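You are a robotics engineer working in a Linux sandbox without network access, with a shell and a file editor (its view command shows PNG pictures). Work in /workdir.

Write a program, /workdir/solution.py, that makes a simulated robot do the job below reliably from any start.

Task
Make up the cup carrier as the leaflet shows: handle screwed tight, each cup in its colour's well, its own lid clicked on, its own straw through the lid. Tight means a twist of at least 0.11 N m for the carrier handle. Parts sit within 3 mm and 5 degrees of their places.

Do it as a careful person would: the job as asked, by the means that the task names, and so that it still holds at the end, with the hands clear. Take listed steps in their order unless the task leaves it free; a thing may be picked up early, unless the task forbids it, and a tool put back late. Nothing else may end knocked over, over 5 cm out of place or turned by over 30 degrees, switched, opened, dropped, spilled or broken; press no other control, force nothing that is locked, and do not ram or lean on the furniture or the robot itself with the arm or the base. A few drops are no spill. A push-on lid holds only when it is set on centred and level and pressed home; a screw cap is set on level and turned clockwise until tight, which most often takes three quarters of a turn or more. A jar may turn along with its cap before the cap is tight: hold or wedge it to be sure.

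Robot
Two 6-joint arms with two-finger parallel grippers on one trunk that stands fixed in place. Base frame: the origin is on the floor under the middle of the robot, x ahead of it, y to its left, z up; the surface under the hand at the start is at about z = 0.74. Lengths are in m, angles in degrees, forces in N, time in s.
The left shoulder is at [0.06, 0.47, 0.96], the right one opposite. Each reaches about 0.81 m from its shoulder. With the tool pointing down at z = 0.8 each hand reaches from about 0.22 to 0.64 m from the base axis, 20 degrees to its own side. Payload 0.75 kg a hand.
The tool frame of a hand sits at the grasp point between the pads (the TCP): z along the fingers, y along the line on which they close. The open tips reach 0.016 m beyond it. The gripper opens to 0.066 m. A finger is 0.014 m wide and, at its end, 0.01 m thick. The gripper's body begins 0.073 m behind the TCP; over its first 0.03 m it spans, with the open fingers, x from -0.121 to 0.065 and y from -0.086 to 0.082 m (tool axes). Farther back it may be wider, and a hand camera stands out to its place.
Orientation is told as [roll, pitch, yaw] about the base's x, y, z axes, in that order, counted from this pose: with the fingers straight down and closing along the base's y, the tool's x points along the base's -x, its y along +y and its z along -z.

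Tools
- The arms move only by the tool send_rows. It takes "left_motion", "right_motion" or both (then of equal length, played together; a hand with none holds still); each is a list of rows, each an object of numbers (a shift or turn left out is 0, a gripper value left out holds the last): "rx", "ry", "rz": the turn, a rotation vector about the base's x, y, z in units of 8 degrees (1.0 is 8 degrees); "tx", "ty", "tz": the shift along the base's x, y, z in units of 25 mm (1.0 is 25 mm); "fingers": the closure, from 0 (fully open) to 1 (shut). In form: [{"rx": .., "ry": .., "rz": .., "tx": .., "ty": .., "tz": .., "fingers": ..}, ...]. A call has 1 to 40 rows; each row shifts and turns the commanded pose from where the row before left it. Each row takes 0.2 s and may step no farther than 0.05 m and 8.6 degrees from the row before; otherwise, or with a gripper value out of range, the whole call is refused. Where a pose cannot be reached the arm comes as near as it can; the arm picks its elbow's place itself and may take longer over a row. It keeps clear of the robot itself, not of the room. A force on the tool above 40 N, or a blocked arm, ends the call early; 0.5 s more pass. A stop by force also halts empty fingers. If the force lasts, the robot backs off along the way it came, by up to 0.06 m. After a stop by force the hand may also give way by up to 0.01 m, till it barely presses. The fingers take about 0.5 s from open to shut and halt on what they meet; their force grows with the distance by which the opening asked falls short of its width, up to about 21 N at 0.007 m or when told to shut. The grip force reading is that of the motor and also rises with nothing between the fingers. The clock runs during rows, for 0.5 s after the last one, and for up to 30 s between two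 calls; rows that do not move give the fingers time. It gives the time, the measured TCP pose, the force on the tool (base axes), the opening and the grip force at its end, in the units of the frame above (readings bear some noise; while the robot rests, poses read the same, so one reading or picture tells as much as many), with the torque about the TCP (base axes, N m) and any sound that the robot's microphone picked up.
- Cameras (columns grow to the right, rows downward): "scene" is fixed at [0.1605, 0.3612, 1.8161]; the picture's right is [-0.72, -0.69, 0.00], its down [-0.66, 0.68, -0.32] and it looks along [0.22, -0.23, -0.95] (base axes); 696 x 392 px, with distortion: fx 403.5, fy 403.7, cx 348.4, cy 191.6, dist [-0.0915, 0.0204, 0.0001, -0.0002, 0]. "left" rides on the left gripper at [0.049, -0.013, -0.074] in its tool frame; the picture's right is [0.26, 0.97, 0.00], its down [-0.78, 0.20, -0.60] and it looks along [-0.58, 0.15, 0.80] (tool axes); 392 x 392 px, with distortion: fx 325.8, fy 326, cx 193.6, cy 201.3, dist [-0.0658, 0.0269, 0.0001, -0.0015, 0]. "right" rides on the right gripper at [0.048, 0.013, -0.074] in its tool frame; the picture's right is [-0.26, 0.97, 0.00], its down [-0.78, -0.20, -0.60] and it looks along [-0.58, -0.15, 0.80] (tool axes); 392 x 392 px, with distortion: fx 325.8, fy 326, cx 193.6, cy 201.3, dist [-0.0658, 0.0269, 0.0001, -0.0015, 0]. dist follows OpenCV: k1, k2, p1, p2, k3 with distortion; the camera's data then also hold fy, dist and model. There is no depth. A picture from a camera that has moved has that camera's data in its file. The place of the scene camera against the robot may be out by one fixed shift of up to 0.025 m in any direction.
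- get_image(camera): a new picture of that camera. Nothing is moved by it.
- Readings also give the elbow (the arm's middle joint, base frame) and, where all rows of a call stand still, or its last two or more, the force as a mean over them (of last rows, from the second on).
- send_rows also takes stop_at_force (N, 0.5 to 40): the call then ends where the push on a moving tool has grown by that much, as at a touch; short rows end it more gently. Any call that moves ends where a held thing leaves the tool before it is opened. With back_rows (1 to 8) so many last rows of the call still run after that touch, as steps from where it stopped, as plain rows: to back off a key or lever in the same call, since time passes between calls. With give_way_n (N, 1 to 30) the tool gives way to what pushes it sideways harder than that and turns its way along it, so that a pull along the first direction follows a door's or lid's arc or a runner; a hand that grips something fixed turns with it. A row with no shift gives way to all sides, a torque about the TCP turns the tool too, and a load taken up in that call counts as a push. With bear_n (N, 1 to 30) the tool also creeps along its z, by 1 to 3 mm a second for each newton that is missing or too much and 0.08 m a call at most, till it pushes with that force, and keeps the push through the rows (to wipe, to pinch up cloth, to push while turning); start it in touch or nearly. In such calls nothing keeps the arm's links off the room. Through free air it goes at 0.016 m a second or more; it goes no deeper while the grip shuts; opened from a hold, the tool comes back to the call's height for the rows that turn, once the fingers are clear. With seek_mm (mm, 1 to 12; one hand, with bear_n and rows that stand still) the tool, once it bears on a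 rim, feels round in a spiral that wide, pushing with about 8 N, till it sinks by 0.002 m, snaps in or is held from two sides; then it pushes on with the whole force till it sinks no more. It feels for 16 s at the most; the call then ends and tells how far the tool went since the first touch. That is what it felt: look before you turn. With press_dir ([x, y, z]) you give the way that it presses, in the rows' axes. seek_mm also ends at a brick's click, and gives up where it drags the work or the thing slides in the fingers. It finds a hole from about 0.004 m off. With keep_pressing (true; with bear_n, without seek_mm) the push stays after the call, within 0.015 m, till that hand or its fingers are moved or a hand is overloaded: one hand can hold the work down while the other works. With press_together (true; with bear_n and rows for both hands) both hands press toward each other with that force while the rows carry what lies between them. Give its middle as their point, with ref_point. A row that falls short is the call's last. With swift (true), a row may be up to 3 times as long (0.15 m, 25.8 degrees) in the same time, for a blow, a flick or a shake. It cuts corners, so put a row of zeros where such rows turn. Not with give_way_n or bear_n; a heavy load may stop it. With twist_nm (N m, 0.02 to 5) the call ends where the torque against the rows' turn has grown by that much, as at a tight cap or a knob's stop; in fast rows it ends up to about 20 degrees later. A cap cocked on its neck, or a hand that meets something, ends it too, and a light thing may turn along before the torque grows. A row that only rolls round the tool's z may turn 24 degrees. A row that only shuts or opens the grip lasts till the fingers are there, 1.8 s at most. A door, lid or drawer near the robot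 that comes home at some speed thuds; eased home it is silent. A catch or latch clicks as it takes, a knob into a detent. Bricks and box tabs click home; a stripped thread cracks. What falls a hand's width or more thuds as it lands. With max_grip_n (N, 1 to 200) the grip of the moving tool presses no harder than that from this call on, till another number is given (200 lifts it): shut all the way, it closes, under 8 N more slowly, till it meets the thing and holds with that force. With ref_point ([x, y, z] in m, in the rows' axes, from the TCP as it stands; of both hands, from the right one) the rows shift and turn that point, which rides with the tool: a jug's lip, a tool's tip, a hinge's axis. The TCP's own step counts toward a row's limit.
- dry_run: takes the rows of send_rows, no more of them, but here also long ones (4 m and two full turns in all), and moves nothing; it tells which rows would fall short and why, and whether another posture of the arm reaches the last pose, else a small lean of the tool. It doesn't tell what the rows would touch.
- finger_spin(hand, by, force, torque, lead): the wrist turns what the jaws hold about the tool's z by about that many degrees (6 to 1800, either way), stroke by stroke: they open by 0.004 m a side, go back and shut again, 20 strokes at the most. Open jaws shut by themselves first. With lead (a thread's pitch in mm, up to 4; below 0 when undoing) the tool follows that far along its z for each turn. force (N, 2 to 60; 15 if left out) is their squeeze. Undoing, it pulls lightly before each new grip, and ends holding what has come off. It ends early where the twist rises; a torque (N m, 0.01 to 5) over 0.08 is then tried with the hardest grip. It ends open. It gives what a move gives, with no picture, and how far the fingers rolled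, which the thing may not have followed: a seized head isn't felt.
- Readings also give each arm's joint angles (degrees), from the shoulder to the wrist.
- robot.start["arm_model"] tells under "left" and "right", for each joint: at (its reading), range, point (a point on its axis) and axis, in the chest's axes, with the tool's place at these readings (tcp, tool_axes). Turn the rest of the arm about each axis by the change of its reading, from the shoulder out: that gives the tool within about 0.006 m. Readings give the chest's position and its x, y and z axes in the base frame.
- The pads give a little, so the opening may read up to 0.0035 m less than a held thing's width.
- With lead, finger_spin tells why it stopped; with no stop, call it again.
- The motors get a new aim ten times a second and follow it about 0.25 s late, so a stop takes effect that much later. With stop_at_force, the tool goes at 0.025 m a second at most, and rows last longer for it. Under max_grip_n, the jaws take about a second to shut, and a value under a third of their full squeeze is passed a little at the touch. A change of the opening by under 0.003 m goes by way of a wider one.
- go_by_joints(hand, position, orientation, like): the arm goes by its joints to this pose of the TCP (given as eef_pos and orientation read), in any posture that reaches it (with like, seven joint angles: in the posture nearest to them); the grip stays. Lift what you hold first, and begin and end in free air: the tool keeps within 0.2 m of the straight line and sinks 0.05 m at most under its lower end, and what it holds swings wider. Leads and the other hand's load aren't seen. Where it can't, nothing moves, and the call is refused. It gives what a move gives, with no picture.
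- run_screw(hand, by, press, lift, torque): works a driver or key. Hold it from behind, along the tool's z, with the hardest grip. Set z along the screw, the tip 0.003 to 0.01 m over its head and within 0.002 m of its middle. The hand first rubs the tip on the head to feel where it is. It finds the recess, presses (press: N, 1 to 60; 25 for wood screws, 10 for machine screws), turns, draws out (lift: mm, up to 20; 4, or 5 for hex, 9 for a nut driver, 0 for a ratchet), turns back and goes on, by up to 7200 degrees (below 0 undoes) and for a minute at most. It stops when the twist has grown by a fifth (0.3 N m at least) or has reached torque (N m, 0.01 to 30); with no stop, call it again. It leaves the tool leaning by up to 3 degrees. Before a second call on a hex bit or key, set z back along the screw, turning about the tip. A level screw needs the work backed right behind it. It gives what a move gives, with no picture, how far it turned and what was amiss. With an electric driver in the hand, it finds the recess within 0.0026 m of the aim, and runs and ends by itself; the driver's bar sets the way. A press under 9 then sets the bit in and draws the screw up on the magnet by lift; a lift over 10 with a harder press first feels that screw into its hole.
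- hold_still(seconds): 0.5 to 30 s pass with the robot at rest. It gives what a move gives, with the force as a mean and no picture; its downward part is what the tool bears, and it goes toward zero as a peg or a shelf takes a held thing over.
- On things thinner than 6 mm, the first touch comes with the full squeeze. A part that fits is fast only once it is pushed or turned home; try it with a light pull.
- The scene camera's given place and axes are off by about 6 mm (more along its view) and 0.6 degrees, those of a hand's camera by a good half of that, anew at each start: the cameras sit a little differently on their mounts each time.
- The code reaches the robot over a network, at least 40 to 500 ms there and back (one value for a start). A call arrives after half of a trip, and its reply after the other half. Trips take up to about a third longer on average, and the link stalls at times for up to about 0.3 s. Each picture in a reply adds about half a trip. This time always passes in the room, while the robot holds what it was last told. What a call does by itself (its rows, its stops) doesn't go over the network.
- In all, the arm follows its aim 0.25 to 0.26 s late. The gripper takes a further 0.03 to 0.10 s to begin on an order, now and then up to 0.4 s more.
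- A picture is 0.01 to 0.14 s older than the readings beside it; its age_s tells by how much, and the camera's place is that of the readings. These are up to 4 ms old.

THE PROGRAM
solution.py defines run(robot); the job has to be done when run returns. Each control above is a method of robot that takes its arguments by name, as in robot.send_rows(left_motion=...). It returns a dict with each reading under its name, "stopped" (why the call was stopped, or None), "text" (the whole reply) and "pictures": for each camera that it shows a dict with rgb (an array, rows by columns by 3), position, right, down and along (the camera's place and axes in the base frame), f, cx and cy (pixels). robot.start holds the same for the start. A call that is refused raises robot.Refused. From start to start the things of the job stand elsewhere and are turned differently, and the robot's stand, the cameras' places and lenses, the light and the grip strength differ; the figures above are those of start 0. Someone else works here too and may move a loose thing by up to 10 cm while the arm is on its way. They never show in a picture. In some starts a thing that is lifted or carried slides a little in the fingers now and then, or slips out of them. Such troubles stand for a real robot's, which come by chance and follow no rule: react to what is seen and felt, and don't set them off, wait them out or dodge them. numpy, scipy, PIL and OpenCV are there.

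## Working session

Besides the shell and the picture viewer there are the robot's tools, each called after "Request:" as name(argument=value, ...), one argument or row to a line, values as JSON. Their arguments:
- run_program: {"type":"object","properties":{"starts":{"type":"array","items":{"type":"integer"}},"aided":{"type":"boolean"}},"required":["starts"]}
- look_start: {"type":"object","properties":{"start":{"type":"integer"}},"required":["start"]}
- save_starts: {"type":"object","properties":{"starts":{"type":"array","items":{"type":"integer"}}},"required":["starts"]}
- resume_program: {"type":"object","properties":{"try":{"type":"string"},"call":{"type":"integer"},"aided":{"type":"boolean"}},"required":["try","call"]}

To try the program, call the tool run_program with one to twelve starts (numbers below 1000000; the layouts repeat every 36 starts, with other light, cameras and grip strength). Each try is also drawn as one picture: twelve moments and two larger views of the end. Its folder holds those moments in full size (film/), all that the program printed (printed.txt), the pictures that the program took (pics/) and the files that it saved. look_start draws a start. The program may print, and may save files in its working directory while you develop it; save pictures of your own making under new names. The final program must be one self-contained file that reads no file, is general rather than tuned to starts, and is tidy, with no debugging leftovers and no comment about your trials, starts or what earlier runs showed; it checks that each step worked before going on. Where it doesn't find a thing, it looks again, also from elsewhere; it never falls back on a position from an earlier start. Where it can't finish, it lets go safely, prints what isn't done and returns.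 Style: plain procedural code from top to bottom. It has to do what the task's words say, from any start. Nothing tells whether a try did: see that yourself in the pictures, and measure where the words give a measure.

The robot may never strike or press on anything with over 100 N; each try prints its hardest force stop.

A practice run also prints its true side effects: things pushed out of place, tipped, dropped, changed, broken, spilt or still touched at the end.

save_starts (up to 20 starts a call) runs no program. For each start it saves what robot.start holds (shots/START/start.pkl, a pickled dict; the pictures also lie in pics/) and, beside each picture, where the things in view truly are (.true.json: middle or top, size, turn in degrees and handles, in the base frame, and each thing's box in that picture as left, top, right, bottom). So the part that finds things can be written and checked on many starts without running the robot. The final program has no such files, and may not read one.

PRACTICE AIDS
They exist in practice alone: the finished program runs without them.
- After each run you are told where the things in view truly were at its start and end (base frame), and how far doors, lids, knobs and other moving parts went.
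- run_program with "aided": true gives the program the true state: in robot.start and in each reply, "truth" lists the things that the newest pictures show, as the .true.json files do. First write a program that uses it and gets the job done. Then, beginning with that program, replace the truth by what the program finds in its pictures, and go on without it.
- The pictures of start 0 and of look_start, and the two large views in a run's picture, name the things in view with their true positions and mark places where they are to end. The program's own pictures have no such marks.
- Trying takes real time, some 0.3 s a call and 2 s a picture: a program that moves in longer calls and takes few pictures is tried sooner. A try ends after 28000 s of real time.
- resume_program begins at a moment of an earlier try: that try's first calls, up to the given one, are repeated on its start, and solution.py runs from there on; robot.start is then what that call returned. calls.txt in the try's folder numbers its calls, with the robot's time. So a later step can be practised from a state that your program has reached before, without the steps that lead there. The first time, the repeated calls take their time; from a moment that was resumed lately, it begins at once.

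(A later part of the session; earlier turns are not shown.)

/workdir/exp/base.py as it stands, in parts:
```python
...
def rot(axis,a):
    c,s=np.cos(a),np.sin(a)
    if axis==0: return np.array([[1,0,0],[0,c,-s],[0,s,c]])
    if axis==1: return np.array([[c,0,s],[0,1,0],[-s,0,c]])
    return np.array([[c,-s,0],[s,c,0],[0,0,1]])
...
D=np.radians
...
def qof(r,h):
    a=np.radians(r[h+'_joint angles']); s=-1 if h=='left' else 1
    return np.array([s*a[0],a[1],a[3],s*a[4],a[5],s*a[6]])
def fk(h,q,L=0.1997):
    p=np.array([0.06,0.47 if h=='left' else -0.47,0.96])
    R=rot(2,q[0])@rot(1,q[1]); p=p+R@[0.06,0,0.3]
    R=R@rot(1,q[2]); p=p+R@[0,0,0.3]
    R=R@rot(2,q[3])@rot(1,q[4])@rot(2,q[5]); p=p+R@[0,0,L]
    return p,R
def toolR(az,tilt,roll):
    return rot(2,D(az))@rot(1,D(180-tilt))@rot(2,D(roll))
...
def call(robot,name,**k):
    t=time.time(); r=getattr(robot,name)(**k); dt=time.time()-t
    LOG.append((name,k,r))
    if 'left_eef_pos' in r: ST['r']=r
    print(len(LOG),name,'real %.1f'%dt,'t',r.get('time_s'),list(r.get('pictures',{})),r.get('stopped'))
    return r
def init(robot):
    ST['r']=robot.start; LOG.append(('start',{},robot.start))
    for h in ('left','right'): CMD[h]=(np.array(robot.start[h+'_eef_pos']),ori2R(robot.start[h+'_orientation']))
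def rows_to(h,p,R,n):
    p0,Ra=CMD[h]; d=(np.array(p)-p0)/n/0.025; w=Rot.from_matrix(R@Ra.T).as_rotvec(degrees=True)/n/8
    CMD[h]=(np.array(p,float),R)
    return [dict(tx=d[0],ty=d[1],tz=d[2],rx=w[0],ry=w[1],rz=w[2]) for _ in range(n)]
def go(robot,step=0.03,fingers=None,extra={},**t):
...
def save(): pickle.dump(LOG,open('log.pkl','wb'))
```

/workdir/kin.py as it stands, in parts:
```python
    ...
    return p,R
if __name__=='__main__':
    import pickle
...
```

```bash
cd /workdir; ls -R runs/004_start9 | head -60; cut -c1-400 runs/004_start9/printed.txt | head -120; cat runs/004_start9/calls.txt | cut -c1-200
```

```text
runs/004_start9:
calls.txt
film
film.png
log.pkl
pics
printed.txt
solution.py

runs/004_start9/film:
00_0s.png
01_0s.png
02_7s.png
03_7s.png
04_15s.png
05_15s.png
06_21s.png
07_21s.png
08_21s.png
09_21s.png
10_22s.png
11_22s.png

runs/004_start9/pics:
000_left.json
000_left.png
000_right.json
000_right.png
000_scene.json
000_scene.png
003_left.json
003_left.png
006_left.json
006_left.png
008_left.json
008_left.png
012_left.json
012_left.png
014_left.json
014_left.png
017_left.json
017_left.png
018_scene.json
018_scene.png
/workdir/runs/004_start9 ['.link', 'solution.py', 'printed.txt', 'pics'] 2 ['Refused', 'start']
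2 send_rows real 1.1 t 2.1 [] None
    left err mm [-0.9  0.9  0.8] deg [ 0.4 -0.  -0.2] F [-6.8, 0.2, -3.1] T [-0.05, -0.21, -0.01] gap 0.066 q [3.3, 0.1, 0.0, 91.8, -0.4, 88.2, 3.0]
time_s: 2.1
left_eef_pos: [0.4191, 0.4509, 1.0508]
left_orientation: [0.4, 0.0, -0.2]
left_contact_force: [-6.8, 0.2, -3.1]
left_torque: [-0.05, -0.21, -0.01]
left_finger_gap: 0.066
left_grasp_force: 0.0
left_joint angles: [3.3, 0.1, 0.0, 91.8, -0.4, 88.2, 3.0]
left_elbow: [0.121, 0.466, 1.2603]
right_eef_pos: [0.3786, -0.3312, 0.9957]
right_orientation: [-0.3, 0.7, 0.2]
right_contact_force: [0.8, 0.2, 1.4]
right_torque: [-0.02, 0.08, 0.0]
right_finger_gap: 0.0661
right_grasp_force: 0.1
right_joint angles: [23.5, -0.4, 0.0, 102.9, 0.0, 78.3, 23.3]
right_elbow: [0.1122, -0.4454, 1.2605]
left joints allow a turn about the tool's z of: [170.0, -170.0]
chest position: [-0.0001, 0.0, 0.96]
chest axes: [[1.0, 0.0, 0.0], [0.0, 1.0, 0.0], [0.0, 0.0, 1.0]]
['stopped', 'text', 'time_s', 'left_eef_pos', 'left_orientation', 'left_contact_force', 'left_torque', 'left_finger_gap', 'left_grasp_force', 'left_joint angles', 'left_elbow', 'right_eef_pos', 'right_orientation', 'right_contact_force', 'right_torque', 'right_finger_gap', 'right_grasp_force', 'right_joint angles', 'right_elbow', "left joints allow a turn about the tool's z of", 'chest position', 
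3 send_rows real 1.3 t 4.7 [] None
    left err mm [-2.4  3.1 -0.9] deg [ 1.2  0.3 -0.1] F [-5.1, 5.1, -2.0] T [0.13, 0.22, 0.01] gap 0.066 q [39.9, 12.4, 0.0, 80.4, -7.2, 80.6, 40.5]
4 get_image real 0.9 t None ['left'] None
taken
['stopped', 'text', 'taken', 'truth', 'pictures']
5 send_rows real 1.5 t 7.1 [] None
    left err mm [-2.5  3.1 -5.7] deg [1.  0.4 0.3] F [-8.4, 7.2, -1.9] T [0.05, 0.22, 0.07] gap 0.066 q [42.2, 36.5, 0.0, 53.0, -17.5, 66.5, 35.8]
6 get_image real 1.2 t None ['left'] None
7 send_rows real 0.9 t 9.1 [] None
    left err mm [-0.9 49.6  3.1] deg [ 1.  -0.2  4.6] F [-4.1, 4.9, 0.2] T [-0.11, -0.19, -0.01] gap 0.066 q [46.7, 57.9, 0.0, 15.2, -15.9, 81.6, 29.8]
8 get_image real 0.9 t None ['left'] None
9 hold_still real 1.3 t 11.4 [] None
time_s: 11.4
left_eef_pos: [0.5491, 0.0295, 0.9829]
left_orientation: [1.3, -29.8, -16.4]
left_contact_force: [-1.8, 1.4, 2.2]
left_mean force: [-2.9, 3.11, 0.89]
left_torque: [0.16, 0.06, 0.07]
left_finger_gap: 0.066
left_grasp_force: 0.1
left_joint angles: [46.7, 58.0, 0.0, 15.0, -15.9, 81.6, 29.4]
left_elbow: [0.2572, 0.2609, 1.066]
right_eef_pos: [0.3786, -0.3311, 0.9955]
right_orientation: [-0.3, 0.7, 0.2]
right_contact_force: [-0.2, 0.2, 0.3]
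right_mean force: [0.2, 0.09, 0.31]
right_torque: [-0.01, 0.08, 0.02]
right_finger_gap: 0.0661
right_grasp_force: 0.0
right_joint angles: [23.5, -0.4, 0.0, 102.9, 0.0, 78.3, 23.3]
right_elbow: [0.1122, -0.4454, 1.2605]
chest position: [-0.0001, 0.0, 0.96]
chest axes: [[1.0, 0.0, 0.0], [0.0, 1.0, 0.0], [0.0, 0.0, 1.0]]
10 send_rows real 2.1 t 14.8 [] None
    left err mm [ 4.6 48.7  5.3] deg [-0.1  2.4  4.3] F [8.5, 0.1, 1.5] T [0.11, -0.12, 0.11] gap 0.066 q [1.5, -11.2, 0.0, 110.0, 55.7, 81.5, -92.1]
    right err mm [-0.8 -0.2 -2.7] deg [-0.7 -0.   0.2] F [-8.2, -12.0, -5.0] T [0.12, -0.02, 0.07] gap 0.0661 q [54.7, 37.4, 0.0, 36.2, -0.4, 107.0, 54.3]
11 get_image real 1.0 t None ['left'] None
12 send_rows real 2.5 t 18.7 [] None
    right err mm [ 0.7  0.9 -2.8] deg [-0.3  1.1 -0.4] F [-9.9, -12.7, -6.9] T [0.1, -0.15, -0.05] gap 0.0661 q [54.2, 38.7, 0.0, 33.9, 0.7, 108.3, -35.3]
13 get_image real 0.8 t None ['left'] None
14 send_rows real 0.7 t 20.4 [] None
    right err mm [ 0.3  1.7 -4.4] deg [-0.2  1.2 -0.3] F [0.2, -0.1, -0.2] T [0.04, -0.03, 0.02] gap 0.0001 q [54.2, 38.7, 0.0, 34.2, 0.9, 108.0, -35.3]
15 get_image real 1.0 t None ['left'] None
16 get_image real 0.9 t None ['scene'] None
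17 dry_run real 0.4 t None [] None
{'stopped': None, 'text': 'right hand would fall short: row 1 (row 1: the arm is stretched; short by 0.276 m and 0.0 degrees; no clear posture reaches the last pose from here)', 'right hand would fall short': 'row 1 (row 1: the arm is stretched; short by 0.276 m and 0.0 degrees; no clear posture reaches the last pose from here)', 'truth': [{'name': 'cup carrier', 'centre': [0.46, -0.02, 0.763], 's
1 2.1 s send_rows
2 4.7 s send_rows
3 5.0 s get_image
4 7.1 s send_rows
5 7.4 s get_image
6 9.1 s send_rows
7 9.4 s get_image
8 11.4 s hold_still
9 14.8 s send_rows
10 15.1 s get_image
11 18.7 s send_rows
12 18.9 s get_image
13 20.4 s send_rows
14 20.7 s get_image
15 21.1 s get_image
16 21.6 s dry_run
```

```bash
cd /workdir; cat > mont.py <<'E'
import sys,cv2,numpy as np
def mont(files,out,cols=3,scale=1.5):
    ims=[]
    for f in files:
        im=cv2.imread(f) if isinstance(f,str) else f
        im=cv2.resize(im,None,fx=scale,fy=scale,interpolation=cv2.INTER_CUBIC)
        if isinstance(f,str): cv2.putText(im,f.split('/')[-1][:-4],(3,14),0,0.5,(0,255,255),1)
        ims.append(im)
    H=max(i.shape[0] for i in ims);W=max(i.shape[1] for i in ims)
    ims=[cv2.copyMakeBorder(i,0,H-i.shape[0],0,W-i.shape[1],0) for i in ims]
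    while len(ims)%cols: ims.append(np.zeros_like(ims[0]))
    cv2.imwrite(out,np.vstack([np.hstack(ims[i:i+cols]) for i in range(0,len(ims),cols)]))
if __name__=='__main__':
    mont(sys.argv[4:],sys.argv[1],int(sys.argv[2]),float(sys.argv[3]))
E
python3 mont.py v/a.png 3 1.5 runs/004_start9/pics/0{03,06,08,12,14,17}_left.png
```

```text
(no output)
```

View /workdir/v/a.png

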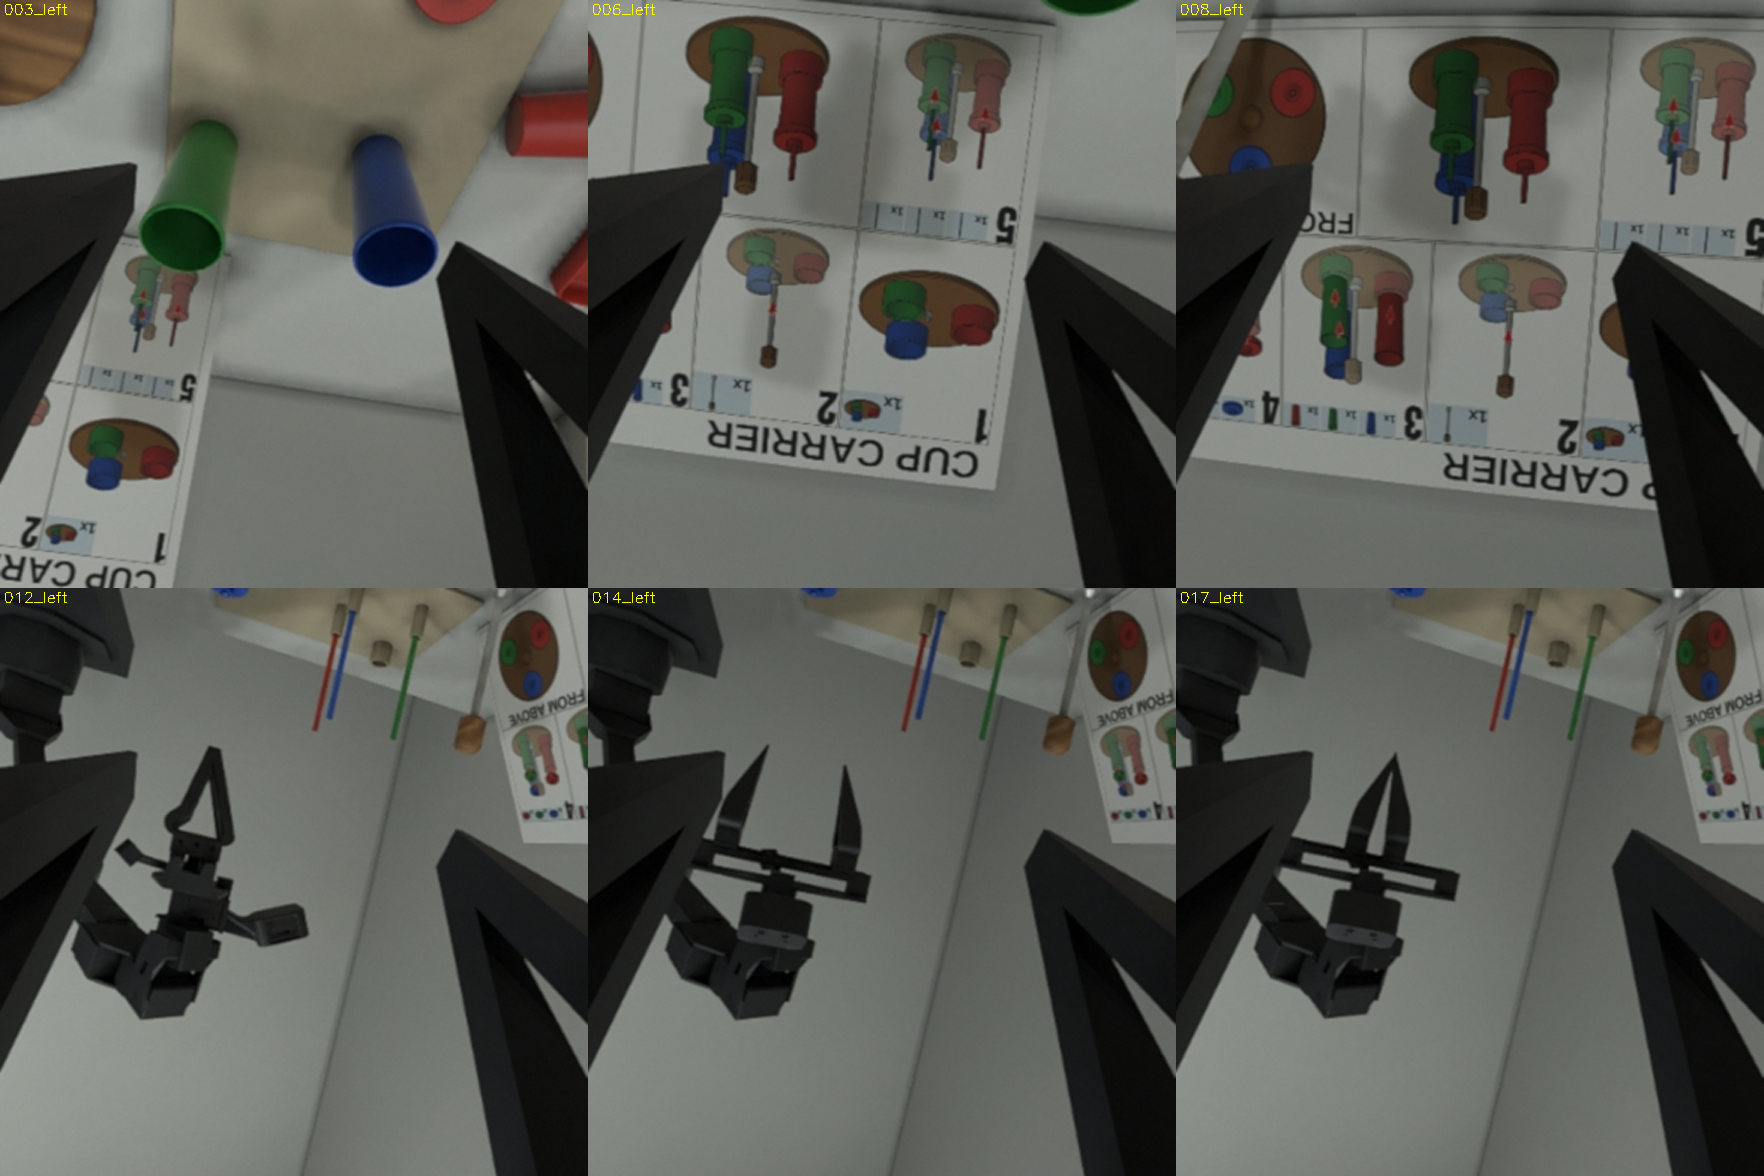

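View /workdir/runs/004_start9/film.png

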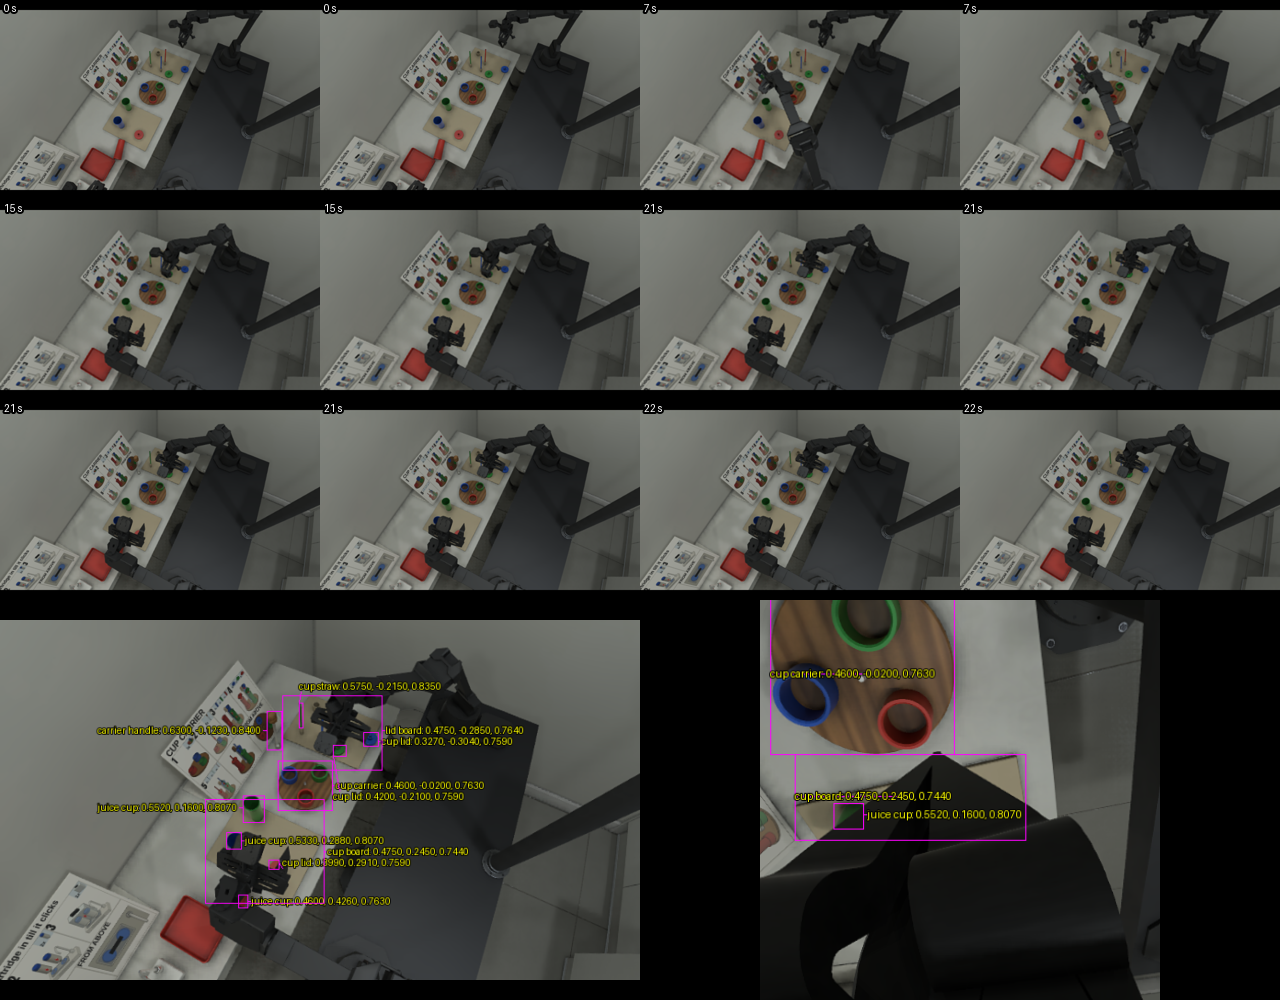

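```bash
cd /workdir; cat >> exp/base.py <<'E'
LO=D([-175,-104,2,-175,-105,-175]); HI=D([175,70,178,175,126,175])
def ik(h,p,R,like=None):
    W=np.array(p)-0.1997*R[:,2]-[0.06,0.47 if h=='left' else -0.47,0.96]
    q0=np.arctan2(W[1],W[0]); r=np.hypot(W[0],W[1]); d=np.hypot(r,W[2]); a=np.hypot(.06,.3); b=.3; off=np.arctan2(.06,.3)
    if d>a+b-0.003: return None
    e=np.arccos((d*d-a*a-b*b)/(2*a*b)); s=np.arctan2(r,W[2])-np.arctan2(b*np.sin(e),a+b*np.cos(e))
    q1=s-off; q2=e+off
    M=(rot(2,q0)@rot(1,q1+q2)).T@R
    q4=np.arccos(M[2,2]); q3=np.arctan2(M[1,2],M[0,2]); q5=np.arctan2(M[2,1],-M[2,0])
    q=np.array([q0,q1,q2,q3,q4,q5])
    return q if (q>LO).all() and (q<HI).all() else None
def goq(robot,fingers=None,**t):
    paths={}; n=1
    for h,q in t.items():
        qa=ik(h,*CMD[h])
        if qa is None: qa=qof(ST['r'],h)
        paths[h]=(qa,q)
        P=[fk(h,qa+(q-qa)*u) for u in np.linspace(0,1,11)]
        n=max(n,int(np.ceil(10*max(np.linalg.norm(a[0]-b[0]) for a,b in zip(P,P[1:]))/0.04)),int(np.ceil(10*max(np.degrees(Rot.from_matrix(a[1]@b[1].T).magnitude()) for a,b in zip(P,P[1:]))/7.5)))
    k={h+'_motion':[rows_to(h,*fk(h,qa+(q-qa)*(i+1)/n),1)[0] for i in range(n)] for h,(qa,q) in paths.items()}
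    if fingers is not None:
        for v in k.values():
            for row in v: row['fingers']=fingers
    for i in range(0,n,40): r=call(robot,'send_rows',**{a:b[i:i+40] for a,b in k.items()})
    for h in t:
        print('   ',h,'err mm',((np.array(r[h+'_eef_pos'])-CMD[h][0])*1000).round(1),'dq',np.degrees(qof(r,h)-t[h]).round(1),'F',r[h+'_contact_force'],'q',np.degrees(qof(r,h)).round())
    return r
def camT(h):
    s=1 if h=='left' else -1
    return np.array([0.0487,-0.0127*s,-0.0745]),np.array([[0.257*s,0.9664,0],[-0.775,0.206*s,-0.598],[-0.578,0.153*s,0.802]]).T
def lookpose(h,R,target,dist):
    c,Rc=camT(h); return np.array(target)-dist*(R@Rc)[:,2]-R@c,R
E
cat > exp/e2.py <<'E'
def run(robot):
    init(robot); rng=np.random.default_rng(1)
    T=robot.start['truth']; C=np.array([t for t in T if t['name']=='cup carrier'][0]['centre'])
    go(robot,left=(CMD['left'][0]*[1,1,0]+[0,0,1.08],CMD['left'][1]),right=(CMD['right'][0]*[1,1,0]+[0,0,1.08],CMD['right'][1]))
    home={'left':ik('left',[0.35,0.47,1.1],toolR(0,0,0)),'right':ik('right',[0.35,-0.47,1.1],toolR(0,0,0))}
    goq(robot,**home)
    call(robot,'get_image',camera='scene')
    for h in ('left','right'):
        poses=[]
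        while len(poses)<(22 if h=='left' else 10):
            az=rng.uniform(-180,180); tilt=rng.uniform(0,55); roll=rng.uniform(-180,180)
            p,R=lookpose(h,toolR(az,tilt,roll),C+np.r_[rng.uniform(-.02,.02,2),0],rng.uniform(0.26,0.4))
            p=p+R@camT(h)[1][:,1]*0.04
            q=ik(h,p,R)
            low=min((p+R@np.array(v))[2] for v in [(0,0,.02),(-.125,0,-.07),(0,.09,-.07),(0,-.09,-.07),(.07,0,-.07)])
            if q is None or low<0.96 or p[0]>0.52 or q[4]<D(25) or abs(q[3])>D(80) or (R@camT(h)[1])[2,2]>-0.55: continue
            poses.append(q)
        poses.sort(key=lambda q:q[5])
        for q in poses:
            goq(robot,**{h:q}); call(robot,'hold_still',seconds=0.5); call(robot,'get_image',camera=h)
        goq(robot,**{h:home[h]})
    save()
E
cat exp/base.py exp/e2.py > solution.py
```

```text
(no output)
```

Request:
run_program(
  starts=[7,26],
  aided=true,
)

```text
start 7: the program ran to its end; ended at 136 s after 101 calls; force stops 0; side effects: none; picture: runs/005_start7/film.png
truly, at the start (base frame, m): cup carrier middle [0.374, 0.08, 0.763], turned -104.0 degrees; juice cup middle [0.56, 0.346, 0.799], turned -153.0 degrees; cup straw middle [0.384, -0.179, 0.835], turned -91.0 degrees; juice cup middle [0.436, 0.476, 0.807], turned -52.0 degrees; cup straw middle [0.475, -0.115, 0.835], turned -91.0 degrees; juice cup middle [0.337, 0.473, 0.807], turned 174.0 degrees; cup straw middle [0.385, -0.109, 0.835], turned -91.0 degrees; carrier handle middle [0.478, -0.349, 0.84], turned -87.0 degrees; cup lid middle [0.35, 0.323, 0.759], turned -67.0 degrees; cup lid middle [0.385, -0.245, 0.759], turned 170.0 degrees; cup lid middle [0.284, -0.212, 0.759], turned 38.0 degrees; carrier leaflet middle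 [0.662, 0.078, 0.873], turned -93.0 degrees; lid board middle [0.374, -0.184, 0.764], turned -91.0 degrees; cup board middle [0.362, 0.378, 0.744], turned -96.0 degrees
truly, at the end (base frame, m): cup carrier middle [0.374, 0.08, 0.763], turned -104.0 degrees; juice cup middle [0.56, 0.346, 0.799], turned -153.0 degrees; cup straw middle [0.384, -0.179, 0.835], turned -91.0 degrees; juice cup middle [0.436, 0.476, 0.807], turned -52.0 degrees; cup straw middle [0.475, -0.115, 0.835], turned -91.0 degrees; juice cup middle [0.337, 0.473, 0.807], turned 174.0 degrees; cup straw middle [0.385, -0.109, 0.835], turned -91.0 degrees; carrier handle middle [0.478, -0.349, 0.84], turned -87.0 degrees; cup lid middle [0.35, 0.323, 0.759], turned -67.0 degrees; cup lid middle [0.385, -0.245, 0.759], turned 170.0 degrees; cup lid middle [0.284, -0.212, 0.759], turned 38.0 degrees; cup board middle [0.362, 0.378, 0.744], turned -96.0 degrees; scrap tray middle [0.435, 0.66, 0.755], turned -90.0 degrees
 [-5.2, -10.4, -4.4] q [  60.   32.   49.   -9.   71. -167.]
73 hold_still real 0.9 t 99.2 [] None
74 get_image real 0.8 t None ['right'] None
75 send_rows real 0.8 t 100.8 [] None
    right err mm [-4.6  0.9  2.1] dq [ 0.5  1.3 -3.1  0.7  3.3 -1.1] F [-0.4, 1.6, 3.1] q [  76.   32.   56.  -34.   70. -142.]
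76 hold_still real 0.7 t 102.0 [] None
77 get_image real 0.8 t None ['right'] None
78 send_rows real 1.7 t 105.0 [] None
    right err mm [-1.9  1.3 -9.6] dq [ 0.1  2.1 -2.   1.7  2.5 -2.1] F [3.8, 11.7, 0.9] q [ 71.  16.  87. -32.  62. -73.]
79 hold_still real 1.1 t 106.2 [] None
80 get_image real 0.9 t None ['right'] None
81 send_rows real 1.0 t 108.0 [] None
    right err mm [-0.7 -2.   0.1] dq [-0.4  0.8 -1.8  1.2  1.8 -1.9] F [-2.6, -13.4, -3.0] q [ 77.  39.  47. -32.  96. -55.]
82 hold_still real 1.0 t 109.3 [] None
83 get_image real 1.1 t None ['right'] None
84 send_rows real 1.3 t 111.5 [] None
    right err mm [  2.6  -3.7 -15.4] dq [-0.7  2.4 -1.1  0.6  1.7 -0.3] F [4.1, 4.9, -2.3] q [ 53.  39.  44.   1. 102. -49.]
85 hold_still real 1.4 t 112.7 [] None
86 get_image real 1.0 t None ['right'] None
87 send_rows real 1.0 t 114.7 [] None
    right err mm [-1.3  0.8 -9.3] dq [-0.5  2.1 -1.8  1.7  2.1 -1.4] F [4.5, 12.1, 1.3] q [ 71.  21.  72. -23.  84. -49.]
88 hold_still real 0.7 t 115.9 [] None
89 get_image real 0.9 t None ['right'] None
90 send_rows real 2.6 t 119.3 [] None
    right err mm [-1.3 -1.9 -0.9] dq [-0.1 -0.2  0.5  0.3 -0.  -0.3] F [-5.5, -11.4, -4.1] q [66. 32. 57.  4. 90. 22.]
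91 hold_still real 1.4 t 120.5 [] None
92 get_image real 0.8 t None ['right'] None
93 send_rows real 0.7 t 121.9 [] None
    right err mm [ -1.4   0.7 -11.5] dq [-0.2  1.5 -0.4  0.9  0.4 -0.7] F [5.1, 13.5, 1.6] q [71. 29. 63. -0. 81. 39.]
94 hold_still real 0.6 t 123.2 [] None
95 get_image real 0.9 t None ['right'] None
96 send_rows real 2.4 t 127.0 [] None
    right err mm [ -0.1   1.  -13.3] dq [ 0.4  1.2  0.1 -0.9 -0.6  0.6] F [10.1, 7.2, -0.8] q [38. 24. 82. 54. 63. 66.]
97 hold_still real 1.4 t 128.2 [] None
98 get_image real 0.9 t None ['right'] None
99 send_rows real 1.6 t 130.8 [] None
    right err mm [ -1.6   0.4 -10.5] dq [ 0.8  1.1 -0.2 -3.2  0.8  3.6] F [4.1, 8.6, 0.7] q [ 68.   4. 103.  -3.  27. 132.]
100 hold_still real 0.9 t 131.9 [] None
101 get_image real 1.1 t None ['right'] None
102 send_rows real 2.4 t 136.2 [] None
    right err mm [ 1.3  1.  -1.2] dq [-0.5  0.8 -0.6  1.   0.7 -0.4] F [2.4, -0.1, -4.8] q [ -0. -12.  96.   1.  97.  -0.]

start 26: the program ran to its end; ended at 125 s after 101 calls; force stops 0; side effects: none; picture: runs/005_start26/film.png
truly, at the start (base frame, m): cup carrier middle [0.365, 0.119, 0.763], turned -78.0 degrees; juice cup middle [0.479, 0.346, 0.807], turned -167.0 degrees; cup straw middle [0.435, -0.13, 0.835], turned -90.0 degrees; juice cup middle [0.496, 0.539, 0.807], turned 141.0 degrees; cup straw middle [0.525, -0.065, 0.835], turned -90.0 degrees; juice cup middle [0.388, 0.51, 0.807], turned 161.0 degrees; cup straw middle [0.435, -0.06, 0.835], turned -90.0 degrees; carrier handle middle [0.423, -0.169, 0.848], turned -59.0 degrees; cup lid middle [0.307, 0.309, 0.759], turned 132.0 degrees; cup lid middle [0.3, -0.101, 0.759], turned -123.0 degrees; cup lid middle [0.362, -0.271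, 0.756], turned -40.0 degrees; lid board middle [0.425, -0.135, 0.764], turned -90.0 degrees; cup board middle [0.412, 0.412, 0.744], turned -83.0 degrees; carrier leaflet middle [0.717, 0.169, 0.873], turned -89.0 degrees
truly, at the end (base frame, m): cup carrier middle [0.365, 0.119, 0.763], turned -78.0 degrees; juice cup middle [0.479, 0.346, 0.807], turned -167.0 degrees; cup straw middle [0.435, -0.13, 0.835], turned -90.0 degrees; juice cup middle [0.496, 0.539, 0.807], turned 141.0 degrees; cup straw middle [0.525, -0.065, 0.835], turned -90.0 degrees; juice cup middle [0.388, 0.51, 0.807], turned 161.0 degrees; cup straw middle [0.435, -0.06, 0.835], turned -90.0 degrees; carrier handle middle [0.423, -0.169, 0.848], turned -59.0 degrees; cup lid middle [0.307, 0.309, 0.759], turned 132.0 degrees; cup lid middle [0.3, -0.101, 0.759], turned -123.0 degrees; cup lid middle [0.362, -0.271, 0.756], turned -40.0 degrees; cup board middle [0.412, 0.412, 0.744], turned -83.0 degrees
] F [-7.7, -15.3, -5.7] q [  63.   44.   28.  -10.   80. -166.]
73 hold_still real 1.1 t 91.0 [] None
74 get_image real 0.9 t None ['right'] None
75 send_rows real 0.7 t 92.4 [] None
    right err mm [-2.4  2.9  1.7] dq [ 0.3  3.  -6.3  0.7  4.1 -2.1] F [0.4, -0.9, 2.2] q [  78.   45.   34.  -33.   78. -146.]
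76 hold_still real 0.8 t 93.4 [] None
77 get_image real 0.9 t None ['right'] None
78 send_rows real 1.4 t 96.2 [] None
    right err mm [ -1.8   0.9 -11.5] dq [ 0.   2.1 -1.8  1.3  2.2 -1.5] F [3.8, 12.4, 0.8] q [ 74.  23.  77. -32.  66. -72.]
79 hold_still real 0.8 t 97.3 [] None
80 get_image real 0.8 t None ['right'] None
81 send_rows real 0.8 t 99.0 [] None
    right err mm [ 0.  -2.  -2.4] dq [-0.4  0.6 -0.7  0.9  1.3 -1.4] F [-2.2, -11.5, -3.5] q [ 74.  28.  61. -23.  88. -48.]
82 hold_still real 0.8 t 100.0 [] None
83 get_image real 0.8 t None ['right'] None
84 send_rows real 1.1 t 101.6 [] None
    right err mm [-4.1 -1.7 -3.2] dq [-0.   0.  -0.1  1.6  0.4 -0.8] F [-0.4, -15.9, -2.3] q [ 88.  45.  46. -43. 102. -32.]
85 hold_still real 0.7 t 102.6 [] None
86 get_image real 0.7 t None ['right'] None
87 send_rows real 2.1 t 105.8 [] None
    right err mm [ -0.4  -2.2 -18. ] dq [-0.2  1.7  0.4  0.4  0.4 -0.3] F [1.9, 5.0, -3.0] q [69. 44. 39.  4. 98. 25.]
88 hold_still real 0.9 t 106.8 [] None
89 get_image real 1.0 t None ['right'] None
90 send_rows real 1.1 t 108.3 [] None
    right err mm [ -1.3   0.4 -14.3] dq [ 0.1  1.4  0.1  0.3  0.1 -0.2] F [4.5, 18.4, 3.1] q [73. 38. 47. -1. 87. 41.]
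91 hold_still real 1.3 t 109.4 [] None
92 get_image real 1.1 t None ['right'] None
93 send_rows real 2.3 t 113.1 [] None
    right err mm [  2.2   0.2 -13. ] dq [ 0.1  1.4 -0.6 -1.2 -0.1  1.1] F [10.4, 9.1, 0.5] q [42. 27. 76. 53. 61. 71.]
94 hold_still real 0.7 t 114.2 [] None
95 get_image real 1.6 t None ['right'] None
96 send_rows real 1.2 t 116.5 [] None
    right err mm [ -1.2   1.4 -11.7] dq [ 0.6  1.4 -0.5 -2.6  1.1  2.7] F [3.5, 10.2, 0.9] q [ 71.  10.  95.  -7.  29. 138.]
97 hold_still real 0.7 t 117.6 [] None
98 get_image real 0.9 t None ['right'] None
99 send_rows real 1.5 t 119.7 [] None
    right err mm [ 0.3 -3.8 -6.1] dq [ 0.2  0.   0.5 -1.8  0.4  0.9] F [-10.6, -11.6, -4.5] q [ 51.  37.  48.  18.  63. 150.]
100 hold_still real 0.6 t 120.8 [] None
101 get_image real 1.0 t None ['right'] None
102 send_rows real 2.2 t 124.9 [] None
    right err mm [4.8 3.1 0.2] dq [-0.2  1.1 -1.1  1.1  0.2  0.3] F [7.2, 0.1, 3.4] q [ -0. -12.  95.   1.  97.   0.]
```

```bash
cd /workdir; ls runs; grep -A1 send_rows runs/*start7/printed.txt | grep err | cut -c1-200; python3 mont.py v/a.png 6 0.8 $(ls runs/*_start7/pics/*_left.png | tail -n +2 | head -24)
```

```text
002_start1
004_start9
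005_start26
005_start7
    left err mm [-0.7 -0.3  3.4] deg [-0.3 -0.2 -0.2] F [-7.3, 9.8, -6.0] T [-0.17, -0.09, 0.02] gap 0.0661 q [53.5, 24.8, 0.0, 50.5, 0.0, 105.2, 53.0]
    left err mm [ 3.4 -1.9  4.7] dq [ 0.1  1.2 -2.1 -0.8  1.6 -0. ] F [6.5, -0.6, 5.0] q [  0. -12.  94.  -1.  98.  -0.]
    left err mm [ 1.2 -1.4 -2.6] dq [ -0.5   5.5 -10.3   1.4   6.2  -1. ] F [-7.1, 7.6, -2.2] q [ -46.   50.   18.  -10.  101. -152.]
    left err mm [ 3.3 -1.2 -3.9] dq [-0.6  1.6 -2.1  3.3  2.  -3.2] F [7.4, -7.4, 2.6] q [ -47.   -2.  103.  -15.   45. -141.]
    left err mm [ 1.8 -1.3 -2.6] dq [-0.7  0.9 -1.8  5.8  0.5 -5.6] F [7.9, -4.9, 0.9] q [ -28.   -6.  120.  -52.   34. -121.]
    left err mm [-0.6  0.5  1.8] dq [-0.5  0.1 -0.5  1.   0.6 -1.5] F [-3.3, 6.8, -3.9] q [ -63.    5.   91.   -3.   64. -109.]
    left err mm [ 0.6 -1.4  0.4] dq [-0.3  2.  -3.8  0.9  2.1 -0.2] F [-5.4, 12.2, -5.5] q [ -66.   46.   25.   -2.  107. -103.]
    left err mm [-2.   0.7 -4. ] dq [-0.6  0.6 -0.3  1.4  0.8 -1.4] F [5.3, -8.3, 0.4] q [-58.  12.  92.  -3.  58. -99.]
    left err mm [ 1.3 -0.8 -9.5] dq [-0.6  1.   0.   1.5 -0.3 -1.3] F [1.0, -0.9, -3.5] q [-46.   8.  83. -22.  74. -87.]
    left err mm [-0.5  0.8  2.4] dq [ 0.1 -0.4  0.2 -0.1 -0.  -0. ] F [-4.7, 11.0, -3.7] q [-63.  24.  68.  -0.  91. -66.]
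    left err mm [1.5 1.2 2.8] dq [ 0.4 -0.3 -0.1 -0.6 -0.   0.2] F [-2.1, 3.5, -0.6] q [-65.  25.  67.   2.  93. -44.]
    left err mm [ 1.2 -1.8  1.1] dq [ 0.5  0.7 -1.1 -0.8  0.8  0.7] F [4.0, -7.1, 1.6] q [-67.   1.  99.   5.  79. -29.]
    left err mm [ 1.8 -1.4 -0.3] dq [ 0.1  0.9 -1.1  0.1  0.8 -0.3] F [6.3, -5.9, 1.4] q [-44.  -4. 102. -21.  75. -24.]
    left err mm [0.3 1.7 3.1] dq [ 0.8  0.1 -0.7 -1.1  0.9  0.5] F [-4.6, 7.4, -3.2] q [-56.  12.  81.   2.  93.   7.]
    left err mm [ 2.9 -0.3 -0.2] dq [ 0.5  1.2 -1.4 -0.6  1.3  0.3] F [7.5, -7.9, 2.4] q [-45.   6.  87.  -9.  93.   7.]
    left err mm [-0.5  0.8  6.7] dq [ 0.4 -0.1 -1.1 -0.7  1.8  0. ] F [0.0, -0.6, 3.6] q [-41.   6.  96. -12.  80.  24.]
    left err mm [ 1.  -0.9 -2.2] dq [ 0.9  1.2 -1.3 -1.7  1.1  1.2] F [3.2, -5.7, -1.8] q [-59.   4.  97.  13.  82.  28.]
    left err mm [-0.4  0.5  2. ] dq [ 0.4  0.3 -1.3 -1.1  1.   1.4] F [-0.3, 10.7, -3.0] q [-81.  30.  66.  35. 112.  33.]
    left err mm [ 2.8 -0.2 -5. ] dq [ 0.4  2.6 -2.7 -0.4  2.7 -0.4] F [7.7, -6.9, 0.9] q [-35.  23.  71.  -8. 100.  58.]
    left err mm [1.9 0.4 2.4] dq [ 1.   0.9 -2.3 -3.5  2.1  3.9] F [4.2, -6.1, 0.8] q [-59. -17. 128.  34.  48.  67.]
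    left err mm [-0.2  1.2  2.1] dq [ 0.4  1.  -1.7 -0.6  2.2  0. ] F [-8.6, 4.8, -3.5] q [-31.  20.  72.  -6.  97.  73.]
    left err mm [ 1.5 -2.   0.5] dq [ 0.5  2.1 -2.7 -1.1  3.1  0.5] F [6.5, -5.2, 2.3] q [-35.   4.  95.  -3.  80.  74.]
    left err mm [-0.7 -1.5  2.3] dq [ 0.3  3.2 -6.4 -0.1  4.1  2.8] F [-7.0, 13.2, -5.9] q [-64.  41.  32.  34. 117.  94.]
    left err mm [ 2.5 -1.3 -0.4] dq [ 0.3  1.7 -2.5 -1.9  2.4  2. ] F [0.5, -8.4, 1.2] q [-82.  -3. 111.  53.  61. 118.]
    left err mm [ 3.  -0.7 -1.6] dq [ 0.3  1.2 -0.9 -0.7  0.6  0.5] F [1.0, 0.0, -3.6] q [  0. -12.  95.  -1.  97.   0.]
    right err mm [-2.1 -1.4 -3.4] dq [ 0.5  1.6 -2.7 -0.8  3.6  0.5] F [-5.2, -10.4, -4.4] q [  60.   32.   49.   -9.   71. -167.]
    right err mm [-4.6  0.9  2.1] dq [ 0.5  1.3 -3.1  0.7  3.3 -1.1] F [-0.4, 1.6, 3.1] q [  76.   32.   56.  -34.   70. -142.]
    right err mm [-1.9  1.3 -9.6] dq [ 0.1  2.1 -2.   1.7  2.5 -2.1] F [3.8, 11.7, 0.9] q [ 71.  16.  87. -32.  62. -73.]
    right err mm [-0.7 -2.   0.1] dq [-0.4  0.8 -1.8  1.2  1.8 -1.9] F [-2.6, -13.4, -3.0] q [ 77.  39.  47. -32.  96. -55.]
    right err mm [  2.6  -3.7 -15.4] dq [-0.7  2.4 -1.1  0.6  1.7 -0.3] F [4.1, 4.9, -2.3] q [ 53.  39.  44.   1. 102. -49.]
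    right err mm [-1.3  0.8 -9.3] dq [-0.5  2.1 -1.8  1.7  2.1 -1.4] F [4.5, 12.1, 1.3] q [ 71.  21.  72. -23.  84. -49.]
    right err mm [-1.3 -1.9 -0.9] dq [-0.1 -0.2  0.5  0.3 -0.  -0.3] F [-5.5, -11.4, -4.1] q [66. 32. 57.  4. 90. 22.]
    right err mm [ -1.4   0.7 -11.5] dq [-0.2  1.5 -0.4  0.9  0.4 -0.7] F [5.1, 13.5, 1.6] q [71. 29. 63. -0. 81. 39.]
    right err mm [ -0.1   1.  -13.3] dq [ 0.4  1.2  0.1 -0.9 -0.6  0.6] F [10.1, 7.2, -0.8] q [38. 24. 82. 54. 63. 66.]
    right err mm [ -1.6   0.4 -10.5] dq [ 0.8  1.1 -0.2 -3.2  0.8  3.6] F [4.1, 8.6, 0.7] q [ 68.   4. 103.  -3.  27. 132.]
    right err mm [ 1.3  1.  -1.2] dq [-0.5  0.8 -0.6  1.   0.7 -0.4] F [2.4, -0.1, -4.8] q [ -0. -12.  96.   1.  97.  -0.]
```

View /workdir/v/a.png

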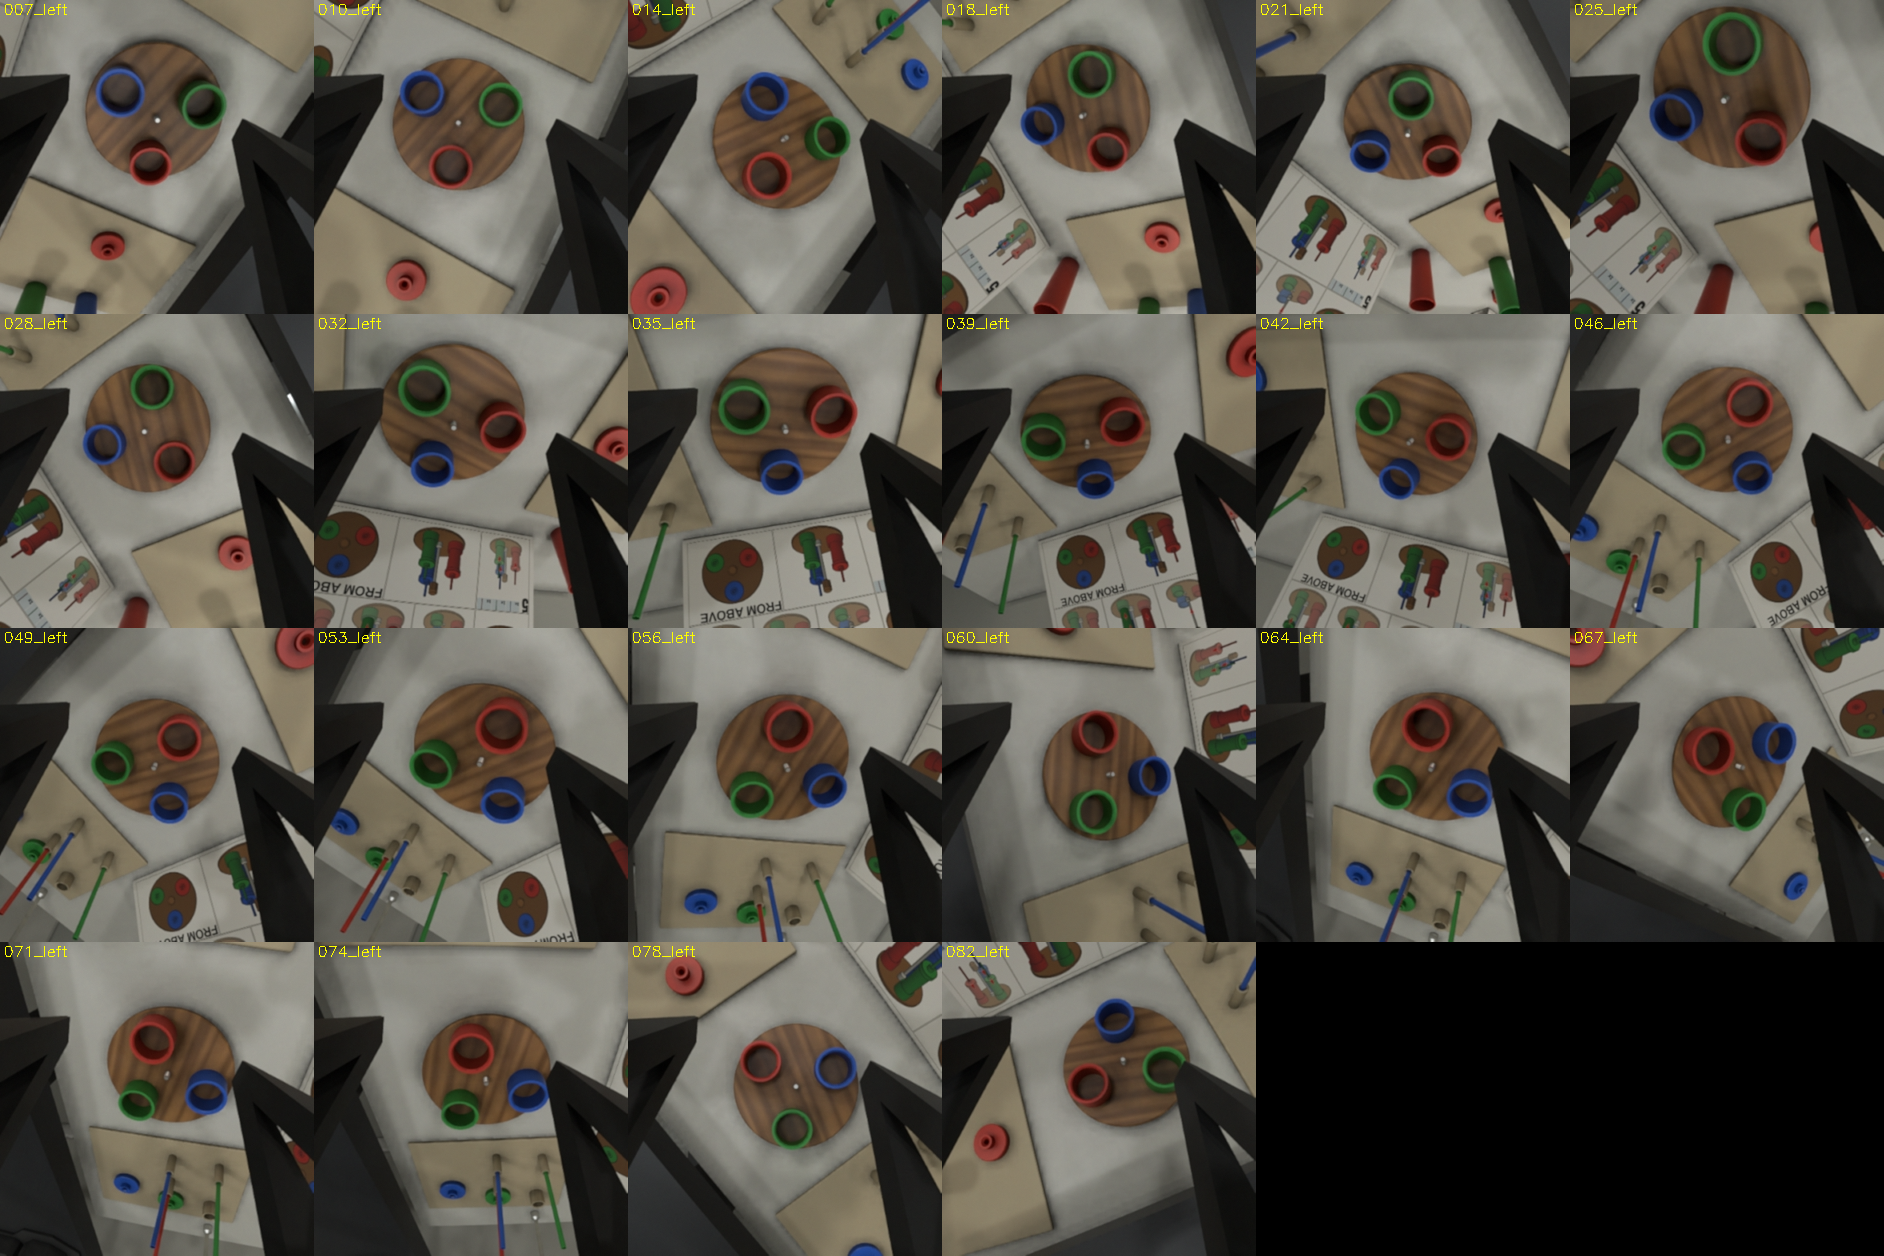

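```bash
cd /workdir; cat > exp/e3.py <<'E'
import builtins
_f=open('log.txt','w')
def print(*a,**k): builtins.print(*a,**k,file=_f,flush=True)
def run(robot):
    init(robot); rng=np.random.default_rng(1)
    T=robot.start['truth']; C=np.array([t for t in T if t['name']=='cup carrier'][0]['centre'])
    go(robot,left=(CMD['left'][0]*[1,1,0]+[0,0,1.08],CMD['left'][1]),right=(CMD['right'][0]*[1,1,0]+[0,0,1.08],CMD['right'][1]))
    home={'left':ik('left',[0.35,0.47,1.1],toolR(0,0,0)),'right':ik('right',[0.35,-0.47,1.1],toolR(0,0,0))}
    goq(robot,**home)
    def view(h,target,dist,az,tilt,roll):
        p,R=lookpose(h,toolR(az,tilt,roll),target,dist); p=p+R@camT(h)[1][:,1]*0.1*dist
        q=ik(h,p,R); print('VIEW',h,target,p.round(3),q)
        if q is None: return
        goq(robot,**{h:q}); call(robot,'hold_still',seconds=0.5); call(robot,'get_image',camera=h)
    # start 3
    view('left',[0.284,0.474,0.759],0.20,0,0,0)
    view('left',[0.284,0.474,0.759],0.14,0,0,0)
    view('left',[0.284,0.474,0.759],0.16,0,20,0)
    goq(robot,left=home['left'])
    view('left',[0.407,0.466,0.82],0.22,0,0,0)
    view('left',[0.407,0.466,0.80],0.2,0,25,0)
    goq(robot,left=home['left'])
    view('left',[0.363,0.138,0.763],0.26,-50,0,0)
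    view('left',[0.363,0.138,0.763],0.17,-50,0,0)
    view('left',[0.363,0.138,0.763],0.17,-50,20,0)
    view('left',[0.523,0.171,0.83],0.27,-30,25,0)
    view('left',[0.523,0.171,0.76],0.2,-30,15,0)
    view('left',[0.523,0.171,0.92],0.17,-30,40,0)
    goq(robot,left=ik('left',[0.33,0.25,1.1],toolR(-40,0,0)))
    goq(robot,left=home['left'])
    view('right',[0.431,-0.129,0.9],0.17,40,20,0)
    view('right',[0.431,-0.129,0.82],0.25,40,20,0)
    view('right',[0.417,-0.227,0.759],0.16,30,10,0)
    goq(robot,right=home['right'])
    # gripper from the side
    goq(robot,right=ik('right',[0.36,-0.02,1.05],toolR(0,0,0)))
    view('left',[0.36,-0.02,1.125],0.27,-80,55,0)
    for az in (30,60,90,135,180):
        goq(robot,right=ik('right',[0.36,-0.02,1.05],toolR(az,0,0))); call(robot,'get_image',camera='left')
    goq(robot,right=ik('right',[0.36,-0.02,1.05],toolR(90,0,0)),fingers=1); call(robot,'get_image',camera='left')
    goq(robot,right=ik('right',[0.36,-0.02,1.15],toolR(80,70,0)),fingers=0); call(robot,'get_image',camera='left')
    for f in np.arange(0.1,1.01,0.1):
        r=call(robot,'send_rows',left_motion=[dict(fingers=f)]*3,right_motion=[dict(fingers=f)]*3); print('F',f,r['left_finger_gap'],r['left_grasp_force'],r['right_finger_gap']); call(robot,'get_image',camera='left')
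    save()
E
cat exp/base.py exp/e3.py > solution.py
```

```text
(no output)
```

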